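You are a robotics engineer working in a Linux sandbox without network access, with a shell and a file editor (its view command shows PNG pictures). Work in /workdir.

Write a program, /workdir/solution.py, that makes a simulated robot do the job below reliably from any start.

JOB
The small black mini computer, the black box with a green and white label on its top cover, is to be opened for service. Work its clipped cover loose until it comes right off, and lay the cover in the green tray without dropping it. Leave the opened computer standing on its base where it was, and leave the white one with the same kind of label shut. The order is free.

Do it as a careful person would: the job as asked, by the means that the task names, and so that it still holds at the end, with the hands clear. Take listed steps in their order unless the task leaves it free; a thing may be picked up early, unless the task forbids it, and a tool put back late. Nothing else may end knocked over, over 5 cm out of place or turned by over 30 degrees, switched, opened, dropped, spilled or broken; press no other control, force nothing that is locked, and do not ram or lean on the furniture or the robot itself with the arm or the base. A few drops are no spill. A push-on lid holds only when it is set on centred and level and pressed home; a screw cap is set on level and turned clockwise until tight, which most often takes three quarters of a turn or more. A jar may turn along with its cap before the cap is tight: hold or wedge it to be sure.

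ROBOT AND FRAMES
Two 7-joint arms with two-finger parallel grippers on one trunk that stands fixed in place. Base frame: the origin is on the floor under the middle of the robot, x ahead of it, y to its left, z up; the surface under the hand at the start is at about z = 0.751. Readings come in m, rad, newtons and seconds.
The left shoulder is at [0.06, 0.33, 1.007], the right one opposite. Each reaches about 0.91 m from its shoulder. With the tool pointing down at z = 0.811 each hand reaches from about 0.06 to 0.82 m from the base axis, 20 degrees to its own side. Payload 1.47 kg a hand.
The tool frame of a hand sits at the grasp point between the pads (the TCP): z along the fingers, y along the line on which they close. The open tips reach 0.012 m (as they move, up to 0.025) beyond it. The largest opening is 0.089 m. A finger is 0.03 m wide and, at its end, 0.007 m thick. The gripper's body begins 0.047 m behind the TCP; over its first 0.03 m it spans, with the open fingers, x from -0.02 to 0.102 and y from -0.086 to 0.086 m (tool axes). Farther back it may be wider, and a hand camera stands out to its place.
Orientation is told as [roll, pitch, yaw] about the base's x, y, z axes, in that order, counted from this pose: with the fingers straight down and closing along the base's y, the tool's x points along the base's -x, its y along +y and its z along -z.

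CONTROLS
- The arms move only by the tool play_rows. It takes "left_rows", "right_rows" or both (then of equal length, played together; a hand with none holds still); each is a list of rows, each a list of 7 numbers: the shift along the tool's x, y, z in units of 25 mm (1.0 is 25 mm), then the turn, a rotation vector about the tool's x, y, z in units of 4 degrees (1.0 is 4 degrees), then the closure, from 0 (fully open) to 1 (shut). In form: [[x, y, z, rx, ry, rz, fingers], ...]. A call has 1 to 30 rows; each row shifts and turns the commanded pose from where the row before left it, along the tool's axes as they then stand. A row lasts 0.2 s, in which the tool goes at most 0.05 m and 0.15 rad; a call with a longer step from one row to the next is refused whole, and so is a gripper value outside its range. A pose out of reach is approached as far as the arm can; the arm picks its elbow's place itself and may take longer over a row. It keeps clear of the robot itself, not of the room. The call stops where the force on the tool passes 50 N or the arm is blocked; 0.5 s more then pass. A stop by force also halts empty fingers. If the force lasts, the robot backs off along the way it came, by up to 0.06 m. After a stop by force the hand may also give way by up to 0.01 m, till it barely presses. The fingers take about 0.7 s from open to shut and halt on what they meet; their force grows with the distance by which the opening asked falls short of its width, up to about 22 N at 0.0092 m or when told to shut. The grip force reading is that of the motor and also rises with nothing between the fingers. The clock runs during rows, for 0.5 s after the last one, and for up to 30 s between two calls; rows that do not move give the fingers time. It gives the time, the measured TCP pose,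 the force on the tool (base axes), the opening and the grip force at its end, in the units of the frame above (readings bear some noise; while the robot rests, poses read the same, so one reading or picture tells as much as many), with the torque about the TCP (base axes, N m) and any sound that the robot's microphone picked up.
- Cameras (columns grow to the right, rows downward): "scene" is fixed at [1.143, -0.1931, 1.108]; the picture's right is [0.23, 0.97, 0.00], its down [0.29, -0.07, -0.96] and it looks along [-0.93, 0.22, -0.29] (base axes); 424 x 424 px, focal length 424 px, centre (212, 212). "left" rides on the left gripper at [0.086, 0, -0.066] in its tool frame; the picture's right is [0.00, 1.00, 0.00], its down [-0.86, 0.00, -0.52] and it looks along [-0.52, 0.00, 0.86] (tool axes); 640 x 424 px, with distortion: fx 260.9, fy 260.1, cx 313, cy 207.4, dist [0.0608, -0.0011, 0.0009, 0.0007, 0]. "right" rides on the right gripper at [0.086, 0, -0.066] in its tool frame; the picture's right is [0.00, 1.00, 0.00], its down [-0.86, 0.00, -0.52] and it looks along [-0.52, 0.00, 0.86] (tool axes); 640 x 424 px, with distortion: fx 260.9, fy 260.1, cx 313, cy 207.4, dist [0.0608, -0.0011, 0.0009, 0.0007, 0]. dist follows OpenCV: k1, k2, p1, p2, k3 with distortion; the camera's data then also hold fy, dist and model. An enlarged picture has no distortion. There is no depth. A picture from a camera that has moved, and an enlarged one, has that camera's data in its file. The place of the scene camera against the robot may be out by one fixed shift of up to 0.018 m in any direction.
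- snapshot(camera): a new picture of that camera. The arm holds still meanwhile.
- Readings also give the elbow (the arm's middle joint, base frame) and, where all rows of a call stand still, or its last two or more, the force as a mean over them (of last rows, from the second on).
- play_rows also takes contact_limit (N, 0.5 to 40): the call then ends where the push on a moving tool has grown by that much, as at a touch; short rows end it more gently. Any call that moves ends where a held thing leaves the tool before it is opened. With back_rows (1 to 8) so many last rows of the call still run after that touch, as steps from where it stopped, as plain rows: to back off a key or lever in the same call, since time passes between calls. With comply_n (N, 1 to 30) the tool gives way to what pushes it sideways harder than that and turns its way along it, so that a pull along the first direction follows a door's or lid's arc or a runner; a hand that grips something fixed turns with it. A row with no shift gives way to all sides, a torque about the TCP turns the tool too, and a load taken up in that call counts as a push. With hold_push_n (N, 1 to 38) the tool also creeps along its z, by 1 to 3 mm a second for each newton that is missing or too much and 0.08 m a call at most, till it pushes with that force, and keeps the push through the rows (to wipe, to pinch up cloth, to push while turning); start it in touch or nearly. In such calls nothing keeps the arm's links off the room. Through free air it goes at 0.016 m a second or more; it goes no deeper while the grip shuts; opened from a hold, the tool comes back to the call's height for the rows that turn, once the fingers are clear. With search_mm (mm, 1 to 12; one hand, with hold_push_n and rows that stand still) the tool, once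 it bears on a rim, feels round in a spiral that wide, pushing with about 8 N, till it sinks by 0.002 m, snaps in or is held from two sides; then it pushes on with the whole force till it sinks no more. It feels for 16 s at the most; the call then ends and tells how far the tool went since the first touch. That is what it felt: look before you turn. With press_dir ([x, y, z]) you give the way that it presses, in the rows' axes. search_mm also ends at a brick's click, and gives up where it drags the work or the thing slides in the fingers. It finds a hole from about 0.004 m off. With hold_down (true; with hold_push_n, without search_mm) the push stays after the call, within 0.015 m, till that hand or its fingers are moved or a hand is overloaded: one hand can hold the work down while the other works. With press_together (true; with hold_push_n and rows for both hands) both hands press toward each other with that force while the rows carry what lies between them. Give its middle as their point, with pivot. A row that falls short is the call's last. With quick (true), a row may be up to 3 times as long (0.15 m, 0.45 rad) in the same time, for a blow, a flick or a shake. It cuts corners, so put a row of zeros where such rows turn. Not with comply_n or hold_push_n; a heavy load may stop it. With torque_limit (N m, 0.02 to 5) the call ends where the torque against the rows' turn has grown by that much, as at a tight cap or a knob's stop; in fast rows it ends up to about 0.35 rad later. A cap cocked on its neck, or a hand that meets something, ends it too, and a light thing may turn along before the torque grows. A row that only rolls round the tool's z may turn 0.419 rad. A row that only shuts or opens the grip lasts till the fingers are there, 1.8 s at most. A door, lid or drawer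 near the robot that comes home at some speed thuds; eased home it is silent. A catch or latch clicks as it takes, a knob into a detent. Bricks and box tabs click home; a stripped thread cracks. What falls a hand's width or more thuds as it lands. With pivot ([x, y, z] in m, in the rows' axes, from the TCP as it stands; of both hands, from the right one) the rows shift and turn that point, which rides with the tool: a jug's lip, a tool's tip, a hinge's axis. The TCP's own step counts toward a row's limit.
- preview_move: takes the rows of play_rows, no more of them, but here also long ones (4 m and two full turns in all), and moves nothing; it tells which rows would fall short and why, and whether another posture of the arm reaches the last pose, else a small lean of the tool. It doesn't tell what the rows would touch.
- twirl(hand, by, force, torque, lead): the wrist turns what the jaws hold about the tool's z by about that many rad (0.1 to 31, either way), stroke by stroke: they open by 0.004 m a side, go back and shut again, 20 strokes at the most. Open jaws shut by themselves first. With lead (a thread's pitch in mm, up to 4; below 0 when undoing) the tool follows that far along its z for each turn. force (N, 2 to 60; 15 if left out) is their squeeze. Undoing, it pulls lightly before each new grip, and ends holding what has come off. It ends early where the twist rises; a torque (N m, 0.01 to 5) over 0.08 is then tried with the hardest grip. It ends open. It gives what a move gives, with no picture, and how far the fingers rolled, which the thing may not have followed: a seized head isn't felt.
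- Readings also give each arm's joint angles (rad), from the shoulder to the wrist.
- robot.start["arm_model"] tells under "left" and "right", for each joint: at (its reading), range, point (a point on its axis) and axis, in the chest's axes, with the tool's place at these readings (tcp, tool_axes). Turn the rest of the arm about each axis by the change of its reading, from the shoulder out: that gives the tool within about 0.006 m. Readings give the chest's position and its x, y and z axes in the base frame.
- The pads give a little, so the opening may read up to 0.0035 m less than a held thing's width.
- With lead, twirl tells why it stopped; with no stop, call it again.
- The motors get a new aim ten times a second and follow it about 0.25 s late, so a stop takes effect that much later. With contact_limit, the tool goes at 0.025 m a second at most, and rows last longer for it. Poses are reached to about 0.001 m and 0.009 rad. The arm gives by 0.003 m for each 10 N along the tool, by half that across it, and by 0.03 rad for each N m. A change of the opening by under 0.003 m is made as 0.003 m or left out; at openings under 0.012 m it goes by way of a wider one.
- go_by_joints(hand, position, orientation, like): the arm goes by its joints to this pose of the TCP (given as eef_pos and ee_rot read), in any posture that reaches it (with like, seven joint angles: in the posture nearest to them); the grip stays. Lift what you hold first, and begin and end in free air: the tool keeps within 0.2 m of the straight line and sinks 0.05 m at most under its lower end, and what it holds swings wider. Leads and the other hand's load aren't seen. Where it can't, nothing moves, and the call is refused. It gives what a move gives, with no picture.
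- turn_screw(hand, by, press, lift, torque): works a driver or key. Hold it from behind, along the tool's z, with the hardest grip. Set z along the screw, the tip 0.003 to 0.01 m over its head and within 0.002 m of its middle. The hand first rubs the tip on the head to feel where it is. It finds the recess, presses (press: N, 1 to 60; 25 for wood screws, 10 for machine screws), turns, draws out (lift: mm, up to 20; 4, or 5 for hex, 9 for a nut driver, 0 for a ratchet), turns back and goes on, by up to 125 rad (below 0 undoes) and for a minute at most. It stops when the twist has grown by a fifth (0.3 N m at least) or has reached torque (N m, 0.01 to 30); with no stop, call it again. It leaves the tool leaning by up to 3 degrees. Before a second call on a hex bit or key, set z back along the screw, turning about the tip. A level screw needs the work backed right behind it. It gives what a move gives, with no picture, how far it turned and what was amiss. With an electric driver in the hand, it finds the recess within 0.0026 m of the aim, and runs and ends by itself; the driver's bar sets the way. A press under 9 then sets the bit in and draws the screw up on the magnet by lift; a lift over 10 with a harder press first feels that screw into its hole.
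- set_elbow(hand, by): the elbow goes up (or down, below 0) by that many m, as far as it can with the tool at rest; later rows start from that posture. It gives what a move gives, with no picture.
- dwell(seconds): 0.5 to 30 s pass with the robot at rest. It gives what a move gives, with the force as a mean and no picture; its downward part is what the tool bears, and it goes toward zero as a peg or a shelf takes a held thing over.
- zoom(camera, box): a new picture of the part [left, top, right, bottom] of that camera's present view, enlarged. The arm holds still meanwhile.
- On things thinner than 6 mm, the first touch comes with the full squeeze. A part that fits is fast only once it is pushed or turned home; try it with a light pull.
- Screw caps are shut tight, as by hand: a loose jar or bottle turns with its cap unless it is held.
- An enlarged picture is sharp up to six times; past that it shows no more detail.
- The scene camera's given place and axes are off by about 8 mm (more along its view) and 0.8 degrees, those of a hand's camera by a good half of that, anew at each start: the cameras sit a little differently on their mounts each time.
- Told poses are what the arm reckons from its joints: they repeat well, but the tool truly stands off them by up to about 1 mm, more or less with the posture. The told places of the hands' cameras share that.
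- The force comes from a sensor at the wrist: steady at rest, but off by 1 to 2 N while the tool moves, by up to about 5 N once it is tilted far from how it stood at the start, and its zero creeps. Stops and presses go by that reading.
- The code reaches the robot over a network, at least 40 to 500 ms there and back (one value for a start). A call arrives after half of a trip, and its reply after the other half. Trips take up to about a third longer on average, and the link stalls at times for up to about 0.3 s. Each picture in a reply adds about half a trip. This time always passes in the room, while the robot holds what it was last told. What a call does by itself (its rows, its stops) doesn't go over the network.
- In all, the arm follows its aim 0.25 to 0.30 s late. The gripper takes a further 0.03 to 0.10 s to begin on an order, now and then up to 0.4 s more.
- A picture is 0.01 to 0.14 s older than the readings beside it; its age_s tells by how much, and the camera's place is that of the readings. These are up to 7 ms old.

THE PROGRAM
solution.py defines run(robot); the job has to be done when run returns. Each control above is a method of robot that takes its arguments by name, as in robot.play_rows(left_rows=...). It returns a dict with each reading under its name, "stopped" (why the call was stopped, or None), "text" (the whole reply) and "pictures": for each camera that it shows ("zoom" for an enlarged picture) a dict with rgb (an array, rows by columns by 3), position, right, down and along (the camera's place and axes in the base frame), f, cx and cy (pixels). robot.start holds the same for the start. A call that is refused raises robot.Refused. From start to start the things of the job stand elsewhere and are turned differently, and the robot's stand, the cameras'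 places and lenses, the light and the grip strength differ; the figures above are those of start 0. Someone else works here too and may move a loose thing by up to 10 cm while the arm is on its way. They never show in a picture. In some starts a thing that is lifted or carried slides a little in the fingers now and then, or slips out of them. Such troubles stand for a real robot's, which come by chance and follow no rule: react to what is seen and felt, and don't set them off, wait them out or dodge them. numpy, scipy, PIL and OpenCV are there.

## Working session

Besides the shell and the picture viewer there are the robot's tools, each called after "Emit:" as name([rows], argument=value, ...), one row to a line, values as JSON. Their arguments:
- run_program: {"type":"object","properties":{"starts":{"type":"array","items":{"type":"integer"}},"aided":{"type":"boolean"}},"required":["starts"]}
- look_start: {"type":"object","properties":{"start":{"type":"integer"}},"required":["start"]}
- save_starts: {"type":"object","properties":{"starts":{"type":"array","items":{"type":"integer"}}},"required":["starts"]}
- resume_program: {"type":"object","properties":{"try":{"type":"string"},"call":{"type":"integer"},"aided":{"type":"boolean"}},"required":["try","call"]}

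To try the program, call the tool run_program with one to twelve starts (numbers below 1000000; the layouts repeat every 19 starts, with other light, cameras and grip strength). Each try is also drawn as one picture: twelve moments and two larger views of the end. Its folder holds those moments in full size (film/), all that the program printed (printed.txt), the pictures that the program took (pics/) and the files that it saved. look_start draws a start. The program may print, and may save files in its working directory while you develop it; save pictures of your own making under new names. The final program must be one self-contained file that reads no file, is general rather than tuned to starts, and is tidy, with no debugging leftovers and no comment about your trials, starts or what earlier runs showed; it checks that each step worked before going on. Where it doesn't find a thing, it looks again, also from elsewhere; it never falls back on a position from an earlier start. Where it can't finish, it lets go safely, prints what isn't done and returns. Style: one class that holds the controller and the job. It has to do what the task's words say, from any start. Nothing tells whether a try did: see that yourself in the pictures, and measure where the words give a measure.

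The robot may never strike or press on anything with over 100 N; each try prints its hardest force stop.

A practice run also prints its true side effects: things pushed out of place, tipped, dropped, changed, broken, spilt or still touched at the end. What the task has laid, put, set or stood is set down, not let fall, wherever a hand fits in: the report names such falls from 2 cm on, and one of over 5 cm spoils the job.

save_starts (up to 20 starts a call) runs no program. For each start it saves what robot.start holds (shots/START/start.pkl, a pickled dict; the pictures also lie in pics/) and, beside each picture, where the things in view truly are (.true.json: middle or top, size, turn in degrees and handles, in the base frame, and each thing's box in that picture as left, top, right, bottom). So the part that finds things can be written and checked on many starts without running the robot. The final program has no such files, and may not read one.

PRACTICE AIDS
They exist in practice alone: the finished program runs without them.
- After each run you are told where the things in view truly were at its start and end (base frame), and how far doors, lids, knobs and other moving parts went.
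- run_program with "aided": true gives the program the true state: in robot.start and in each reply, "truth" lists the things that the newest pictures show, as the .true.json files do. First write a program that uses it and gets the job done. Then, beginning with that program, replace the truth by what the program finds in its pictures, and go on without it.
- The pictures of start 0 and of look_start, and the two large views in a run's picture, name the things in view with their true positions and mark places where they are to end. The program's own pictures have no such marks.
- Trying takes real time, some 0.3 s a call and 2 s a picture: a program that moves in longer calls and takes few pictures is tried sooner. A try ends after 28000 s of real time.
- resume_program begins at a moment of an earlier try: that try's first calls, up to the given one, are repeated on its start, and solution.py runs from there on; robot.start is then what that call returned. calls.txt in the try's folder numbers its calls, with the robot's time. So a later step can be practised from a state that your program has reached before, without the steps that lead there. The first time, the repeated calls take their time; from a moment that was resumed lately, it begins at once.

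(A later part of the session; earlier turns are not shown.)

Emit:
run_program(starts=[1900,1920,1940,1960,1980,2000,2020,2040,2060,2080])

```text
start 1900: the program ran to its end; ended at 149 s after 96 calls; force stops 0; side effects: none; picture: runs/026_start1900/film.png
truly, at the start (base frame, m): black mini computer middle [0.583, 0.169, 0.762], turned 0.0 degrees; black computer lid middle [0.583, 0.169, 0.774], turned 0.0 degrees; green dice tray top [0.425, -0.242, 0.753], turned 102.0 degrees; water can cap middle [0.423, 0.401, 0.926], turned 21.0 degrees; green dice tray middle [0.425, -0.242, 0.765], turned 12.0 degrees; bench dust brush middle [0.565, -0.2, 0.766], turned 90.0 degrees; water can middle [0.423, 0.401, 0.841], turned 21.0 degrees; node power button middle [0.604, 0.008, 0.771], slid to -0.0 (shut 0.0, open 0.001); small heat-tinted plate middle [0.477, 0.226, 0.753], turned -30.0 degrees; spare backup plate middle [0.636, -0.111, 0.755], turned 4.0 degrees; bare miner board fan middle [0.543, 0.263, 0.779], turned to 0.0 degrees (shut 0.0, open 360.0); white computer lid middle [0.53, 0.077, 0.774], turned 3.0 degrees; spare backup plate middle [0.636, -0.159, 0.755], turned 0.0 degrees; blued backup plate middle [0.494, 0.265, 0.753], turned 8.0 degrees; red server memory card middle [0.488, 0.074, 0.755], turned -87.0 degrees; green stick miner middle [0.504, 0.161, 0.759], turned 0.0 degrees
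truly, at the end (base frame, m): black mini computer middle [0.581, 0.169, 0.762], turned 0.0 degrees; black computer lid middle [0.424, -0.241, 0.757], turned -58.0 degrees; green dice tray top [0.426, -0.243, 0.753], turned 102.0 degrees; spare backup plate middle [0.636, -0.159, 0.755], turned 0.0 degrees; spare backup plate middle [0.684, -0.159, 0.755], turned 2.0 degrees; spare washer middle [0.66, -0.234, 0.754], turned 68.0 degrees; bench dust brush middle [0.565, -0.2, 0.766], turned 90.0 degrees; spare washer middle [0.629, -0.234, 0.754], turned 51.0 degrees; grey plate tray middle [0.66, -0.135, 0.757], turned 0.0 degrees; spare washer middle [0.691, -0.234, 0.754], turned 85.0 degrees; yellow washer tray middle [0.66, -0.25, 0.757], turned 0.0 degrees; spare backup plate middle [0.636, -0.111, 0.755], turned 4.0 degrees; spare washer middle [0.66, -0.266, 0.754], turned 17.0 degrees; spare washer middle [0.629, -0.266, 0.754], turned 0.0 degrees; spare washer middle [0.691, -0.266, 0.754], turned 34.0 degrees; automatic centre punch middle [0.767, -0.195, 0.758], turned 0.0 degrees
truly, parts that move: node power button slides from 0 (shut) to 1 (open) mm: -0 at the start, -0 to -0 on the way, -0 at the end; bare miner board fan turns from 0 (shut) to 360 (open) degrees: 0 at the start, 0 to 0 on the way, 0 at the end; cased miner fan turns from 0 (shut) to 360 (open) degrees: 0 at the start, 0 to 0 on the way, 0 at the end; miner board reset button slides from 0 (shut) to 0 (open) mm: -0 at the start, -0 to -0 on the way, -0 at the end; miner board page button slides from 0 (shut) to 0 (open) mm: -0 at the start, -0 to -0 on the way, -0 at the end
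Done: take the cover off
Done: lay the cover in the tray
Done: set the opened computer back
Done: clear the hands

start 1920: the program ran to its end; ended at 158 s after 95 calls; force stops 0; side effects: none; picture: runs/026_start1920/film.png
truly, at the start (base frame, m): black mini computer middle [0.632, 0.17, 0.762], turned 0.0 degrees; black computer lid middle [0.632, 0.17, 0.774], turned 0.0 degrees; green dice tray top [0.476, -0.23, 0.753], turned 32.0 degrees; water can cap middle [0.472, 0.401, 0.926], turned 21.0 degrees; water can middle [0.472, 0.401, 0.841], turned 21.0 degrees; bare miner board fan middle [0.593, 0.263, 0.779], turned to 0.0 degrees (shut 0.0, open 360.0); small heat-tinted plate middle [0.527, 0.226, 0.753], turned -30.0 degrees; blued backup plate middle [0.544, 0.266, 0.753], turned 8.0 degrees; square blank backup plate middle [0.542, 0.306, 0.753], turned 8.0 degrees; bare miner board middle [0.614, 0.263, 0.769], turned 13.0 degrees; green stick miner middle [0.554, 0.161, 0.759], turned 0.0 degrees; black server memory card middle [0.59, 0.17, 0.755], turned -90.0 degrees; white chip card middle [0.588, 0.352, 0.751], turned 9.0 degrees; white computer lid middle [0.58, 0.077, 0.774], turned 3.0 degrees; red server memory card middle [0.538, 0.075, 0.755], turned -87.0 degrees; white mini computer middle [0.58, 0.077, 0.762], turned 3.0 degrees
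truly, at the end (base frame, m): black mini computer middle [0.631, 0.169, 0.762], turned -1.0 degrees; black computer lid middle [0.476, -0.229, 0.757], turned -53.0 degrees; green dice tray top [0.476, -0.23, 0.753], turned 32.0 degrees; bench dust brush middle [0.615, -0.2, 0.766], turned 90.0 degrees; spare washer middle [0.679, -0.234, 0.754], turned 51.0 degrees; spare washer middle [0.71, -0.234, 0.754], turned 68.0 degrees; spare backup plate middle [0.686, -0.159, 0.755], turned 0.0 degrees; yellow washer tray middle [0.71, -0.25, 0.757], turned 0.0 degrees; spare washer middle [0.741, -0.234, 0.754], turned 85.0 degrees; spare backup plate middle [0.734, -0.159, 0.755], turned 2.0 degrees; spare washer middle [0.679, -0.266, 0.754], turned 0.0 degrees; spare washer middle [0.71, -0.266, 0.754], turned 17.0 degrees; grey plate tray middle [0.71, -0.135, 0.757], turned 0.0 degrees; spare washer middle [0.741, -0.266, 0.754], turned 34.0 degrees; spare backup plate middle [0.686, -0.111, 0.755], turned 4.0 degrees; automatic centre punch middle [0.817, -0.195, 0.758], turned 0.0 degrees
truly, parts that move: bare miner board fan turns from 0 (shut) to 360 (open) degrees: 0 at the start, 0 to 0 on the way, 0 at the end; cased miner fan turns from 0 (shut) to 360 (open) degrees: 0 at the start, 0 to 0 on the way, 0 at the end; miner board reset button slides from 0 (shut) to 0 (open) mm: -0 at the start, -0 to -0 on the way, -0 at the end; miner board page button slides from 0 (shut) to 0 (open) mm: -0 at the start, -0 to -0 on the way, -0 at the end; node power button slides from 0 (shut) to 1 (open) mm: -0 at the start, -0 to -0 on the way, -0 at the end
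Done: take the cover off
Done: lay the cover in the tray
Done: set the opened computer back
Done: clear the hands

start 1940: the program ran to its end; ended at 175 s after 92 calls; force stops 0; side effects: none; picture: runs/026_start1940/film.png
truly, at the start (base frame, m): black mini computer middle [0.633, 0.169, 0.762], turned 0.0 degrees; black computer lid middle [0.633, 0.169, 0.774], turned 0.0 degrees; green dice tray top [0.476, -0.162, 0.753], turned -9.0 degrees; water can cap middle [0.473, 0.401, 0.926], turned 21.0 degrees; water can middle [0.473, 0.401, 0.841], turned 21.0 degrees; bare miner board fan middle [0.593, 0.263, 0.779], turned to 0.0 degrees (shut 0.0, open 360.0); green dice tray middle [0.476, -0.162, 0.765], turned -99.0 degrees; square blank backup plate middle [0.542, 0.306, 0.753], turned 8.0 degrees; blued backup plate middle [0.544, 0.265, 0.753], turned 8.0 degrees; small heat-tinted plate middle [0.527, 0.226, 0.753], turned -30.0 degrees; bare miner board middle [0.614, 0.263, 0.769], turned 13.0 degrees; white chip card middle [0.588, 0.352, 0.751], turned 9.0 degrees; green stick miner middle [0.554, 0.161, 0.759], turned 0.0 degrees; bench dust brush middle [0.615, -0.2, 0.766], turned 90.0 degrees; cased miner fan middle [0.689, 0.305, 0.784], turned to 0.0 degrees (shut 0.0, open 360.0); stamped washer middle [0.606, 0.426, 0.752], turned 20.0 degrees
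truly, at the end (base frame, m): black mini computer middle [0.631, 0.17, 0.762], turned -1.0 degrees; black computer lid middle [0.472, -0.163, 0.757], turned -49.0 degrees; green dice tray top [0.476, -0.162, 0.753], turned -9.0 degrees; bench dust brush middle [0.615, -0.2, 0.766], turned 90.0 degrees; spare washer middle [0.679, -0.234, 0.754], turned 51.0 degrees; spare washer middle [0.71, -0.234, 0.754], turned 68.0 degrees; spare backup plate middle [0.686, -0.159, 0.755], turned 0.0 degrees; yellow washer tray middle [0.71, -0.25, 0.757], turned 0.0 degrees; spare backup plate middle [0.734, -0.159, 0.755], turned 2.0 degrees; spare washer middle [0.741, -0.234, 0.754], turned 85.0 degrees; spare washer middle [0.679, -0.266, 0.754], turned 0.0 degrees; spare washer middle [0.71, -0.266, 0.754], turned 17.0 degrees; grey plate tray middle [0.71, -0.135, 0.757], turned 0.0 degrees; spare backup plate middle [0.686, -0.111, 0.755], turned 4.0 degrees; automatic centre punch middle [0.817, -0.195, 0.758], turned 0.0 degrees; water can cap middle [0.473, 0.401, 0.926], turned 21.0 degrees
truly, parts that move: bare miner board fan turns from 0 (shut) to 360 (open) degrees: 0 at the start, 0 to 0 on the way, 0 at the end; cased miner fan turns from 0 (shut) to 360 (open) degrees: 0 at the start, 0 to 0 on the way, 0 at the end; node power button slides from 0 (shut) to 1 (open) mm: -0 at the start, -0 to -0 on the way, -0 at the end; miner board reset button slides from 0 (shut) to 0 (open) mm: -0 at the start, -0 to -0 on the way, -0 at the end; miner board page button slides from 0 (shut) to 0 (open) mm: -0 at the start, -0 to -0 on the way, -0 at the end
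Done: take the cover off
Done: lay the cover in the tray
Done: set the opened computer back
Done: clear the hands

start 1960: the program ran to its end; ended at 158 s after 94 calls; force stops 0; side effects: none; picture: runs/026_start1960/film.png
truly, at the start (base frame, m): black mini computer middle [0.682, 0.22, 0.762], turned 0.0 degrees; black computer lid middle [0.682, 0.22, 0.774], turned 0.0 degrees; green dice tray top [0.53, -0.148, 0.753], turned -136.0 degrees; water can cap middle [0.522, 0.451, 0.926], turned 21.0 degrees; water can middle [0.522, 0.451, 0.841], turned 21.0 degrees; green dice tray middle [0.53, -0.148, 0.765], turned 134.0 degrees; bare miner board fan middle [0.643, 0.313, 0.779], turned to 0.0 degrees (shut 0.0, open 360.0); square blank backup plate middle [0.592, 0.356, 0.753], turned 8.0 degrees; blued backup plate middle [0.594, 0.316, 0.753], turned 8.0 degrees; small heat-tinted plate middle [0.577, 0.276, 0.753], turned -30.0 degrees; bench dust brush middle [0.665, -0.15, 0.766], turned 90.0 degrees; bare miner board middle [0.664, 0.314, 0.769], turned 13.0 degrees; white chip card middle [0.638, 0.402, 0.751], turned 9.0 degrees; green stick miner middle [0.604, 0.211, 0.759], turned 0.0 degrees; white computer lid middle [0.63, 0.127, 0.774], turned 3.0 degrees; white mini computer middle [0.63, 0.127, 0.762], turned 3.0 degrees
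truly, at the end (base frame, m): black mini computer middle [0.681, 0.22, 0.762], turned 0.0 degrees; black computer lid middle [0.529, -0.147, 0.757], turned -46.0 degrees; spare washer middle [0.76, -0.184, 0.754], turned 68.0 degrees; yellow washer tray middle [0.76, -0.2, 0.757], turned 0.0 degrees; spare washer middle [0.729, -0.184, 0.754], turned 51.0 degrees; spare washer middle [0.76, -0.216, 0.754], turned 17.0 degrees; spare washer middle [0.791, -0.184, 0.754], turned 85.0 degrees; spare washer middle [0.729, -0.216, 0.754], turned 0.0 degrees; bench dust brush middle [0.665, -0.15, 0.766], turned 90.0 degrees; spare backup plate middle [0.736, -0.109, 0.755], turned 0.0 degrees; spare backup plate middle [0.784, -0.109, 0.755], turned 2.0 degrees; grey plate tray middle [0.76, -0.085, 0.757], turned 0.0 degrees; automatic centre punch middle [0.867, -0.145, 0.758], turned 0.0 degrees; spare backup plate middle [0.736, -0.061, 0.755], turned 4.0 degrees; steel punching block middle [0.87, -0.07, 0.761], turned 0.0 degrees; centre punch tip middle [0.927, -0.145, 0.758], slid to -0.0 (shut 0.0, open 0.012)
truly, parts that move: bare miner board fan turns from 0 (shut) to 360 (open) degrees: 0 at the start, 0 to 0 on the way, 0 at the end; cased miner fan turns from 0 (shut) to 360 (open) degrees: 0 at the start, 0 to 0 on the way, 0 at the end; miner board reset button slides from 0 (shut) to 0 (open) mm: -0 at the start, -0 to -0 on the way, -0 at the end; miner board page button slides from 0 (shut) to 0 (open) mm: -0 at the start, -0 to -0 on the way, -0 at the end; node power button slides from 0 (shut) to 1 (open) mm: -0 at the start, -0 to -0 on the way, -0 at the end; centre punch tip slides from 0 (shut) to 12 (open) mm: -0 at the start, -0 to -0 on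 the way, -0 at the end
Done: take the cover off
Done: lay the cover in the tray
Done: set the opened computer back
Done: clear the hands

start 1980: the program ran to its end; ended at 146 s after 92 calls; force stops 0; side effects: none; picture: runs/026_start1980/film.png
truly, at the start (base frame, m): black mini computer middle [0.582, 0.17, 0.762], turned 0.0 degrees; black computer lid middle [0.582, 0.17, 0.774], turned 0.0 degrees; green dice tray top [0.422, -0.161, 0.753], turned 159.0 degrees; water can cap middle [0.422, 0.401, 0.926], turned 21.0 degrees; water can middle [0.422, 0.401, 0.841], turned 21.0 degrees; green dice tray middle [0.422, -0.161, 0.765], turned 69.0 degrees; small heat-tinted plate middle [0.477, 0.226, 0.753], turned -30.0 degrees; bare miner board fan middle [0.543, 0.263, 0.779], turned to 0.0 degrees (shut 0.0, open 360.0); blued backup plate middle [0.494, 0.266, 0.753], turned 8.0 degrees; green stick miner middle [0.504, 0.161, 0.759], turned 0.0 degrees; square blank backup plate middle [0.492, 0.306, 0.753], turned 8.0 degrees; bench dust brush middle [0.565, -0.2, 0.766], turned 90.0 degrees; bare miner board middle [0.564, 0.263, 0.769], turned 13.0 degrees; white computer lid middle [0.53, 0.077, 0.774], turned 3.0 degrees; red server memory card middle [0.488, 0.075, 0.755], turned -87.0 degrees; white mini computer middle [0.53, 0.077, 0.762], turned 3.0 degrees
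truly, at the end (base frame, m): black mini computer middle [0.581, 0.17, 0.762], turned 0.0 degrees; black computer lid middle [0.421, -0.159, 0.757], turned -54.0 degrees; green dice tray top [0.422, -0.161, 0.753], turned 159.0 degrees; spare backup plate middle [0.636, -0.159, 0.755], turned 0.0 degrees; bench dust brush middle [0.565, -0.2, 0.766], turned 90.0 degrees; spare backup plate middle [0.684, -0.159, 0.755], turned 2.0 degrees; spare washer middle [0.66, -0.234, 0.754], turned 68.0 degrees; spare washer middle [0.629, -0.234, 0.754], turned 51.0 degrees; grey plate tray middle [0.66, -0.135, 0.757], turned 0.0 degrees; yellow washer tray middle [0.66, -0.25, 0.757], turned 0.0 degrees; spare backup plate middle [0.636, -0.111, 0.755], turned 4.0 degrees; spare washer middle [0.629, -0.266, 0.754], turned 0.0 degrees; automatic centre punch middle [0.767, -0.195, 0.758], turned 0.0 degrees; steel punching block middle [0.77, -0.12, 0.761], turned 0.0 degrees; water can cap middle [0.422, 0.401, 0.926], turned 21.0 degrees; bare miner board fan middle [0.543, 0.263, 0.779], turned to 0.0 degrees (shut 0.0, open 360.0)
truly, parts that move: bare miner board fan turns from 0 (shut) to 360 (open) degrees: 0 at the start, 0 to 0 on the way, 0 at the end; cased miner fan turns from 0 (shut) to 360 (open) degrees: 0 at the start, 0 to 0 on the way, 0 at the end; miner board reset button slides from 0 (shut) to 0 (open) mm: -0 at the start, -0 to -0 on the way, -0 at the end; miner board page button slides from 0 (shut) to 0 (open) mm: -0 at the start, -0 to -0 on the way, -0 at the end; node power button slides from 0 (shut) to 1 (open) mm: -0 at the start, -0 to -0 on the way, -0 at the end
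Done: take the cover off
Done: lay the cover in the tray
Done: set the opened computer back
Done: clear the hands

start 2000: the program ran to its end; ended at 159 s after 92 calls; force stops 0; side effects: none; picture: runs/026_start2000/film.png
truly, at the start (base frame, m): black mini computer middle [0.633, 0.219, 0.762], turned 0.0 degrees; black computer lid middle [0.633, 0.219, 0.774], turned 0.0 degrees; green dice tray top [0.479, -0.155, 0.753], turned 117.0 degrees; water can cap middle [0.473, 0.451, 0.926], turned 21.0 degrees; water can middle [0.473, 0.451, 0.841], turned 21.0 degrees; small heat-tinted plate middle [0.527, 0.276, 0.753], turned -30.0 degrees; bare miner board fan middle [0.593, 0.313, 0.779], turned to 0.0 degrees (shut 0.0, open 360.0); blued backup plate middle [0.544, 0.315, 0.753], turned 8.0 degrees; green stick miner middle [0.554, 0.211, 0.759], turned 0.0 degrees; square blank backup plate middle [0.542, 0.356, 0.753], turned 8.0 degrees; green dice tray middle [0.479, -0.155, 0.765], turned 27.0 degrees; bare miner board middle [0.614, 0.313, 0.769], turned 13.0 degrees; white computer lid middle [0.58, 0.127, 0.774], turned 3.0 degrees; red server memory card middle [0.538, 0.124, 0.755], turned -87.0 degrees; white mini computer middle [0.58, 0.127, 0.762], turned 3.0 degrees; bench dust brush middle [0.615, -0.15, 0.766], turned 90.0 degrees
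truly, at the end (base frame, m): black mini computer middle [0.631, 0.219, 0.762], turned 0.0 degrees; black computer lid middle [0.478, -0.153, 0.757], turned -49.0 degrees; green dice tray top [0.479, -0.155, 0.753], turned 117.0 degrees; spare washer middle [0.71, -0.184, 0.754], turned 68.0 degrees; yellow washer tray middle [0.71, -0.2, 0.757], turned 0.0 degrees; spare washer middle [0.679, -0.184, 0.754], turned 51.0 degrees; spare backup plate middle [0.734, -0.109, 0.755], turned 2.0 degrees; spare washer middle [0.71, -0.216, 0.754], turned 17.0 degrees; spare backup plate middle [0.686, -0.109, 0.755], turned 0.0 degrees; spare washer middle [0.741, -0.216, 0.754], turned 34.0 degrees; spare washer middle [0.679, -0.216, 0.754], turned 0.0 degrees; bench dust brush middle [0.615, -0.15, 0.766], turned 90.0 degrees; grey plate tray middle [0.71, -0.085, 0.757], turned 0.0 degrees; automatic centre punch middle [0.817, -0.145, 0.758], turned 0.0 degrees; spare backup plate middle [0.686, -0.061, 0.755], turned 4.0 degrees; steel punching block middle [0.82, -0.07, 0.761], turned 0.0 degrees
truly, parts that move: bare miner board fan turns from 0 (shut) to 360 (open) degrees: 0 at the start, 0 to 0 on the way, 0 at the end; cased miner fan turns from 0 (shut) to 360 (open) degrees: 0 at the start, 0 to 0 on the way, 0 at the end; miner board reset button slides from 0 (shut) to 0 (open) mm: -0 at the start, -0 to -0 on the way, -0 at the end; miner board page button slides from 0 (shut) to 0 (open) mm: -0 at the start, -0 to -0 on the way, -0 at the end; node power button slides from 0 (shut) to 1 (open) mm: -0 at the start, -0 to -0 on the way, -0 at the end
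Done: take the cover off
Done: lay the cover in the tray
Done: set the opened computer back
Done: clear the hands

start 2020: the program ran to its end; ended at 153 s after 93 calls; force stops 0; side effects: none; picture: runs/026_start2020/film.png
truly, at the start (base frame, m): black mini computer middle [0.632, 0.12, 0.762], turned 0.0 degrees; black computer lid middle [0.632, 0.12, 0.774], turned 0.0 degrees; green dice tray top [0.472, -0.229, 0.753], turned 19.0 degrees; water can cap middle [0.472, 0.351, 0.926], turned 21.0 degrees; water can middle [0.472, 0.351, 0.841], turned 21.0 degrees; small heat-tinted plate middle [0.527, 0.176, 0.753], turned -30.0 degrees; blued backup plate middle [0.544, 0.216, 0.753], turned 8.0 degrees; bare miner board fan middle [0.593, 0.213, 0.779], turned to 0.0 degrees (shut 0.0, open 360.0); square blank backup plate middle [0.542, 0.256, 0.753], turned 8.0 degrees; green dice tray middle [0.472, -0.229, 0.765], turned -71.0 degrees; green stick miner middle [0.554, 0.111, 0.759], turned 0.0 degrees; bare miner board middle [0.614, 0.213, 0.769], turned 13.0 degrees; white chip card middle [0.588, 0.302, 0.751], turned 9.0 degrees; white computer lid middle [0.58, 0.027, 0.774], turned 3.0 degrees; bench dust brush middle [0.615, -0.25, 0.766], turned 90.0 degrees; white mini computer middle [0.58, 0.027, 0.762], turned 3.0 degrees
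truly, at the end (base frame, m): black mini computer middle [0.631, 0.119, 0.762], turned 0.0 degrees; black computer lid middle [0.472, -0.229, 0.757], turned -54.0 degrees; green dice tray top [0.473, -0.23, 0.753], turned 19.0 degrees; bench dust brush middle [0.615, -0.25, 0.766], turned 90.0 degrees; spare backup plate middle [0.686, -0.209, 0.755], turned 0.0 degrees; spare washer middle [0.679, -0.284, 0.754], turned 51.0 degrees; water can cap middle [0.472, 0.351, 0.926], turned 21.0 degrees; yellow washer tray middle [0.71, -0.3, 0.757], turned 0.0 degrees; spare washer middle [0.679, -0.316, 0.754], turned 0.0 degrees; spare backup plate middle [0.734, -0.209, 0.755], turned 2.0 degrees; grey plate tray middle [0.71, -0.185, 0.757], turned 0.0 degrees; spare backup plate middle [0.686, -0.161, 0.755], turned 4.0 degrees; spare washer middle [0.741, -0.284, 0.754], turned 85.0 degrees; automatic centre punch middle [0.817, -0.245, 0.758], turned 0.0 degrees; steel punching block middle [0.82, -0.17, 0.761], turned 0.0 degrees; node power button middle [0.654, -0.042, 0.771], slid to -0.0 (shut 0.0, open 0.001)
truly, parts that move: bare miner board fan turns from 0 (shut) to 360 (open) degrees: 0 at the start, 0 to 0 on the way, 0 at the end; node power button slides from 0 (shut) to 1 (open) mm: -0 at the start, -0 to -0 on the way, -0 at the end; cased miner fan turns from 0 (shut) to 360 (open) degrees: 0 at the start, 0 to 0 on the way, 0 at the end; miner board reset button slides from 0 (shut) to 0 (open) mm: -0 at the start, -0 to -0 on the way, -0 at the end; miner board page button slides from 0 (shut) to 0 (open) mm: -0 at the start, -0 to -0 on the way, -0 at the end
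Done: take the cover off
Done: lay the cover in the tray
Done: set the opened computer back
Done: clear the hands

start 2040: the program ran to its end; ended at 148 s after 94 calls; force stops 0; side effects: none; picture: runs/026_start2040/film.png
truly, at the start (base frame, m): black mini computer middle [0.682, 0.17, 0.762], turned 0.0 degrees; black computer lid middle [0.682, 0.17, 0.774], turned 0.0 degrees; green dice tray top [0.536, -0.21, 0.753], turned 96.0 degrees; water can cap middle [0.522, 0.401, 0.926], turned 21.0 degrees; green dice tray middle [0.536, -0.21, 0.765], turned 6.0 degrees; water can middle [0.522, 0.401, 0.841], turned 21.0 degrees; bench dust brush middle [0.665, -0.2, 0.766], turned 90.0 degrees; small heat-tinted plate middle [0.577, 0.226, 0.753], turned -30.0 degrees; blued backup plate middle [0.594, 0.266, 0.753], turned 8.0 degrees; square blank backup plate middle [0.592, 0.306, 0.753], turned 8.0 degrees; bare miner board fan middle [0.643, 0.263, 0.779], turned to 0.0 degrees (shut 0.0, open 360.0); green stick miner middle [0.604, 0.161, 0.759], turned 0.0 degrees; bare miner board middle [0.664, 0.264, 0.769], turned 13.0 degrees; white computer lid middle [0.63, 0.077, 0.774], turned 3.0 degrees; spare backup plate middle [0.736, -0.159, 0.755], turned 0.0 degrees; spare washer middle [0.729, -0.234, 0.754], turned 51.0 degrees
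truly, at the end (base frame, m): black mini computer middle [0.682, 0.169, 0.762], turned -1.0 degrees; black computer lid middle [0.537, -0.211, 0.757], turned -49.0 degrees; green dice tray top [0.536, -0.21, 0.753], turned 96.0 degrees; bench dust brush middle [0.665, -0.2, 0.766], turned 90.0 degrees; yellow washer tray middle [0.76, -0.25, 0.757], turned 0.0 degrees; spare backup plate middle [0.736, -0.159, 0.755], turned 0.0 degrees; spare washer middle [0.791, -0.234, 0.754], turned 85.0 degrees; spare backup plate middle [0.784, -0.159, 0.755], turned 2.0 degrees; grey plate tray middle [0.76, -0.135, 0.757], turned 0.0 degrees; spare backup plate middle [0.736, -0.111, 0.755], turned 4.0 degrees; automatic centre punch middle [0.867, -0.195, 0.758], turned 0.0 degrees; steel punching block middle [0.87, -0.12, 0.761], turned 0.0 degrees; green dice tray middle [0.536, -0.21, 0.765], turned 6.0 degrees; centre punch tip middle [0.927, -0.195, 0.758], slid to -0.0 (shut 0.0, open 0.012); node power button middle [0.704, 0.009, 0.771], slid to -0.0 (shut 0.0, open 0.001); water can middle [0.522, 0.401, 0.841], turned 21.0 degrees
truly, parts that move: bare miner board fan turns from 0 (shut) to 360 (open) degrees: 0 at the start, 0 to 0 on the way, 0 at the end; cased miner fan turns from 0 (shut) to 360 (open) degrees: 0 at the start, 0 to 0 on the way, 0 at the end; miner board reset button slides from 0 (shut) to 0 (open) mm: -0 at the start, -0 to -0 on the way, -0 at the end; miner board page button slides from 0 (shut) to 0 (open) mm: -0 at the start, -0 to -0 on the way, -0 at the end; node power button slides from 0 (shut) to 1 (open) mm: -0 at the start, -0 to -0 on the way, -0 at the end; centre punch tip slides from 0 (shut) to 12 (open) mm: -0 at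 the start, -0 to -0 on the way, -0 at the end
Done: take the cover off
Done: lay the cover in the tray
Done: set the opened computer back
Done: clear the hands

start 2060: the program ran to its end; ended at 183 s after 92 calls; force stops 0; side effects: none; picture: runs/026_start2060/film.png
truly, at the start (base frame, m): black mini computer middle [0.633, 0.219, 0.762], turned 0.0 degrees; black computer lid middle [0.633, 0.219, 0.774], turned 0.0 degrees; green dice tray top [0.499, -0.178, 0.753], turned 176.0 degrees; water can cap middle [0.473, 0.451, 0.926], turned 21.0 degrees; green dice tray middle [0.499, -0.178, 0.765], turned 86.0 degrees; bench dust brush middle [0.615, -0.15, 0.766], turned 90.0 degrees; green stick miner middle [0.554, 0.211, 0.759], turned 0.0 degrees; small heat-tinted plate middle [0.527, 0.276, 0.753], turned -30.0 degrees; white computer lid middle [0.58, 0.127, 0.774], turned 3.0 degrees; water can middle [0.473, 0.451, 0.841], turned 21.0 degrees; blued backup plate middle [0.544, 0.315, 0.753], turned 8.0 degrees; bare miner board fan middle [0.593, 0.313, 0.779], turned to 0.0 degrees (shut 0.0, open 360.0); white mini computer middle [0.58, 0.127, 0.762], turned 3.0 degrees; square blank backup plate middle [0.542, 0.356, 0.753], turned 8.0 degrees; bare miner board middle [0.614, 0.313, 0.769], turned 13.0 degrees; spare washer middle [0.679, -0.184, 0.754], turned 51.0 degrees
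truly, at the end (base frame, m): black mini computer middle [0.631, 0.219, 0.762], turned 0.0 degrees; black computer lid middle [0.497, -0.175, 0.757], turned -49.0 degrees; green dice tray top [0.499, -0.179, 0.753], turned 176.0 degrees; spare washer middle [0.71, -0.184, 0.754], turned 68.0 degrees; spare washer middle [0.741, -0.184, 0.754], turned 85.0 degrees; yellow washer tray middle [0.71, -0.2, 0.757], turned 0.0 degrees; spare washer middle [0.679, -0.184, 0.754], turned 51.0 degrees; spare washer middle [0.71, -0.216, 0.754], turned 17.0 degrees; spare backup plate middle [0.734, -0.109, 0.755], turned 2.0 degrees; spare washer middle [0.741, -0.216, 0.754], turned 34.0 degrees; spare backup plate middle [0.686, -0.109, 0.755], turned 0.0 degrees; spare washer middle [0.679, -0.216, 0.754], turned 0.0 degrees; bench dust brush middle [0.615, -0.15, 0.766], turned 90.0 degrees; grey plate tray middle [0.71, -0.085, 0.757], turned 0.0 degrees; automatic centre punch middle [0.817, -0.145, 0.758], turned 0.0 degrees; spare backup plate middle [0.686, -0.061, 0.755], turned 4.0 degrees
truly, parts that move: bare miner board fan turns from 0 (shut) to 360 (open) degrees: 0 at the start, 0 to 0 on the way, 0 at the end; cased miner fan turns from 0 (shut) to 360 (open) degrees: 0 at the start, 0 to 0 on the way, 0 at the end; miner board reset button slides from 0 (shut) to 0 (open) mm: -0 at the start, -0 to -0 on the way, -0 at the end; miner board page button slides from 0 (shut) to 0 (open) mm: -0 at the start, -0 to -0 on the way, -0 at the end; centre punch tip slides from 0 (shut) to 12 (open) mm: -0 at the start, -0 to -0 on the way, -0 at the end; node power button slides from 0 (shut) to 1 (open) mm: -0 at the start, -0 to -0 on the way, -0 at the end
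Done: take the cover off
Done: lay the cover in the tray
Done: set the opened computer back
Done: clear the hands

start 2080: the program ran to its end; ended at 150 s after 94 calls; force stops 0; side effects: none; picture: runs/026_start2080/film.png
truly, at the start (base frame, m): black mini computer middle [0.632, 0.12, 0.762], turned 0.0 degrees; black computer lid middle [0.632, 0.12, 0.774], turned 0.0 degrees; green dice tray top [0.477, -0.24, 0.753], turned 121.0 degrees; water can cap middle [0.472, 0.351, 0.926], turned 21.0 degrees; green dice tray middle [0.477, -0.24, 0.765], turned 31.0 degrees; water can middle [0.472, 0.351, 0.841], turned 21.0 degrees; small heat-tinted plate middle [0.527, 0.176, 0.753], turned -30.0 degrees; bare miner board fan middle [0.593, 0.213, 0.779], turned to 0.0 degrees (shut 0.0, open 360.0); blued backup plate middle [0.544, 0.216, 0.753], turned 8.0 degrees; green stick miner middle [0.554, 0.111, 0.759], turned 0.0 degrees; bench dust brush middle [0.615, -0.25, 0.766], turned 90.0 degrees; square blank backup plate middle [0.542, 0.256, 0.753], turned 8.0 degrees; bare miner board middle [0.614, 0.213, 0.769], turned 13.0 degrees; white computer lid middle [0.58, 0.027, 0.774], turned 3.0 degrees; white mini computer middle [0.58, 0.027, 0.762], turned 3.0 degrees; white chip card middle [0.588, 0.302, 0.751], turned 9.0 degrees
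truly, at the end (base frame, m): black mini computer middle [0.631, 0.12, 0.762], turned 0.0 degrees; black computer lid middle [0.478, -0.241, 0.757], turned -53.0 degrees; green dice tray top [0.477, -0.24, 0.753], turned 121.0 degrees; bench dust brush middle [0.615, -0.25, 0.766], turned 90.0 degrees; spare backup plate middle [0.686, -0.209, 0.755], turned 0.0 degrees; spare washer middle [0.679, -0.284, 0.754], turned 51.0 degrees; spare washer middle [0.71, -0.284, 0.754], turned 68.0 degrees; yellow washer tray middle [0.71, -0.3, 0.757], turned 0.0 degrees; spare washer middle [0.679, -0.316, 0.754], turned 0.0 degrees; spare backup plate middle [0.734, -0.209, 0.755], turned 2.0 degrees; grey plate tray middle [0.71, -0.185, 0.757], turned 0.0 degrees; spare washer middle [0.71, -0.316, 0.754], turned 17.0 degrees; spare backup plate middle [0.686, -0.161, 0.755], turned 4.0 degrees; spare washer middle [0.741, -0.284, 0.754], turned 85.0 degrees; automatic centre punch middle [0.817, -0.245, 0.758], turned 0.0 degrees; steel punching block middle [0.82, -0.17, 0.761], turned 0.0 degrees
truly, parts that move: bare miner board fan turns from 0 (shut) to 360 (open) degrees: 0 at the start, 0 to 0 on the way, 0 at the end; cased miner fan turns from 0 (shut) to 360 (open) degrees: 0 at the start, 0 to 0 on the way, 0 at the end; miner board reset button slides from 0 (shut) to 0 (open) mm: -0 at the start, -0 to -0 on the way, -0 at the end; miner board page button slides from 0 (shut) to 0 (open) mm: -0 at the start, -0 to -0 on the way, -0 at the end; node power button slides from 0 (shut) to 1 (open) mm: -0 at the start, -0 to -0 on the way, -0 at the end
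Done: take the cover off
Done: lay the cover in the tray
Done: set the opened computer back
Done: clear the hands
```

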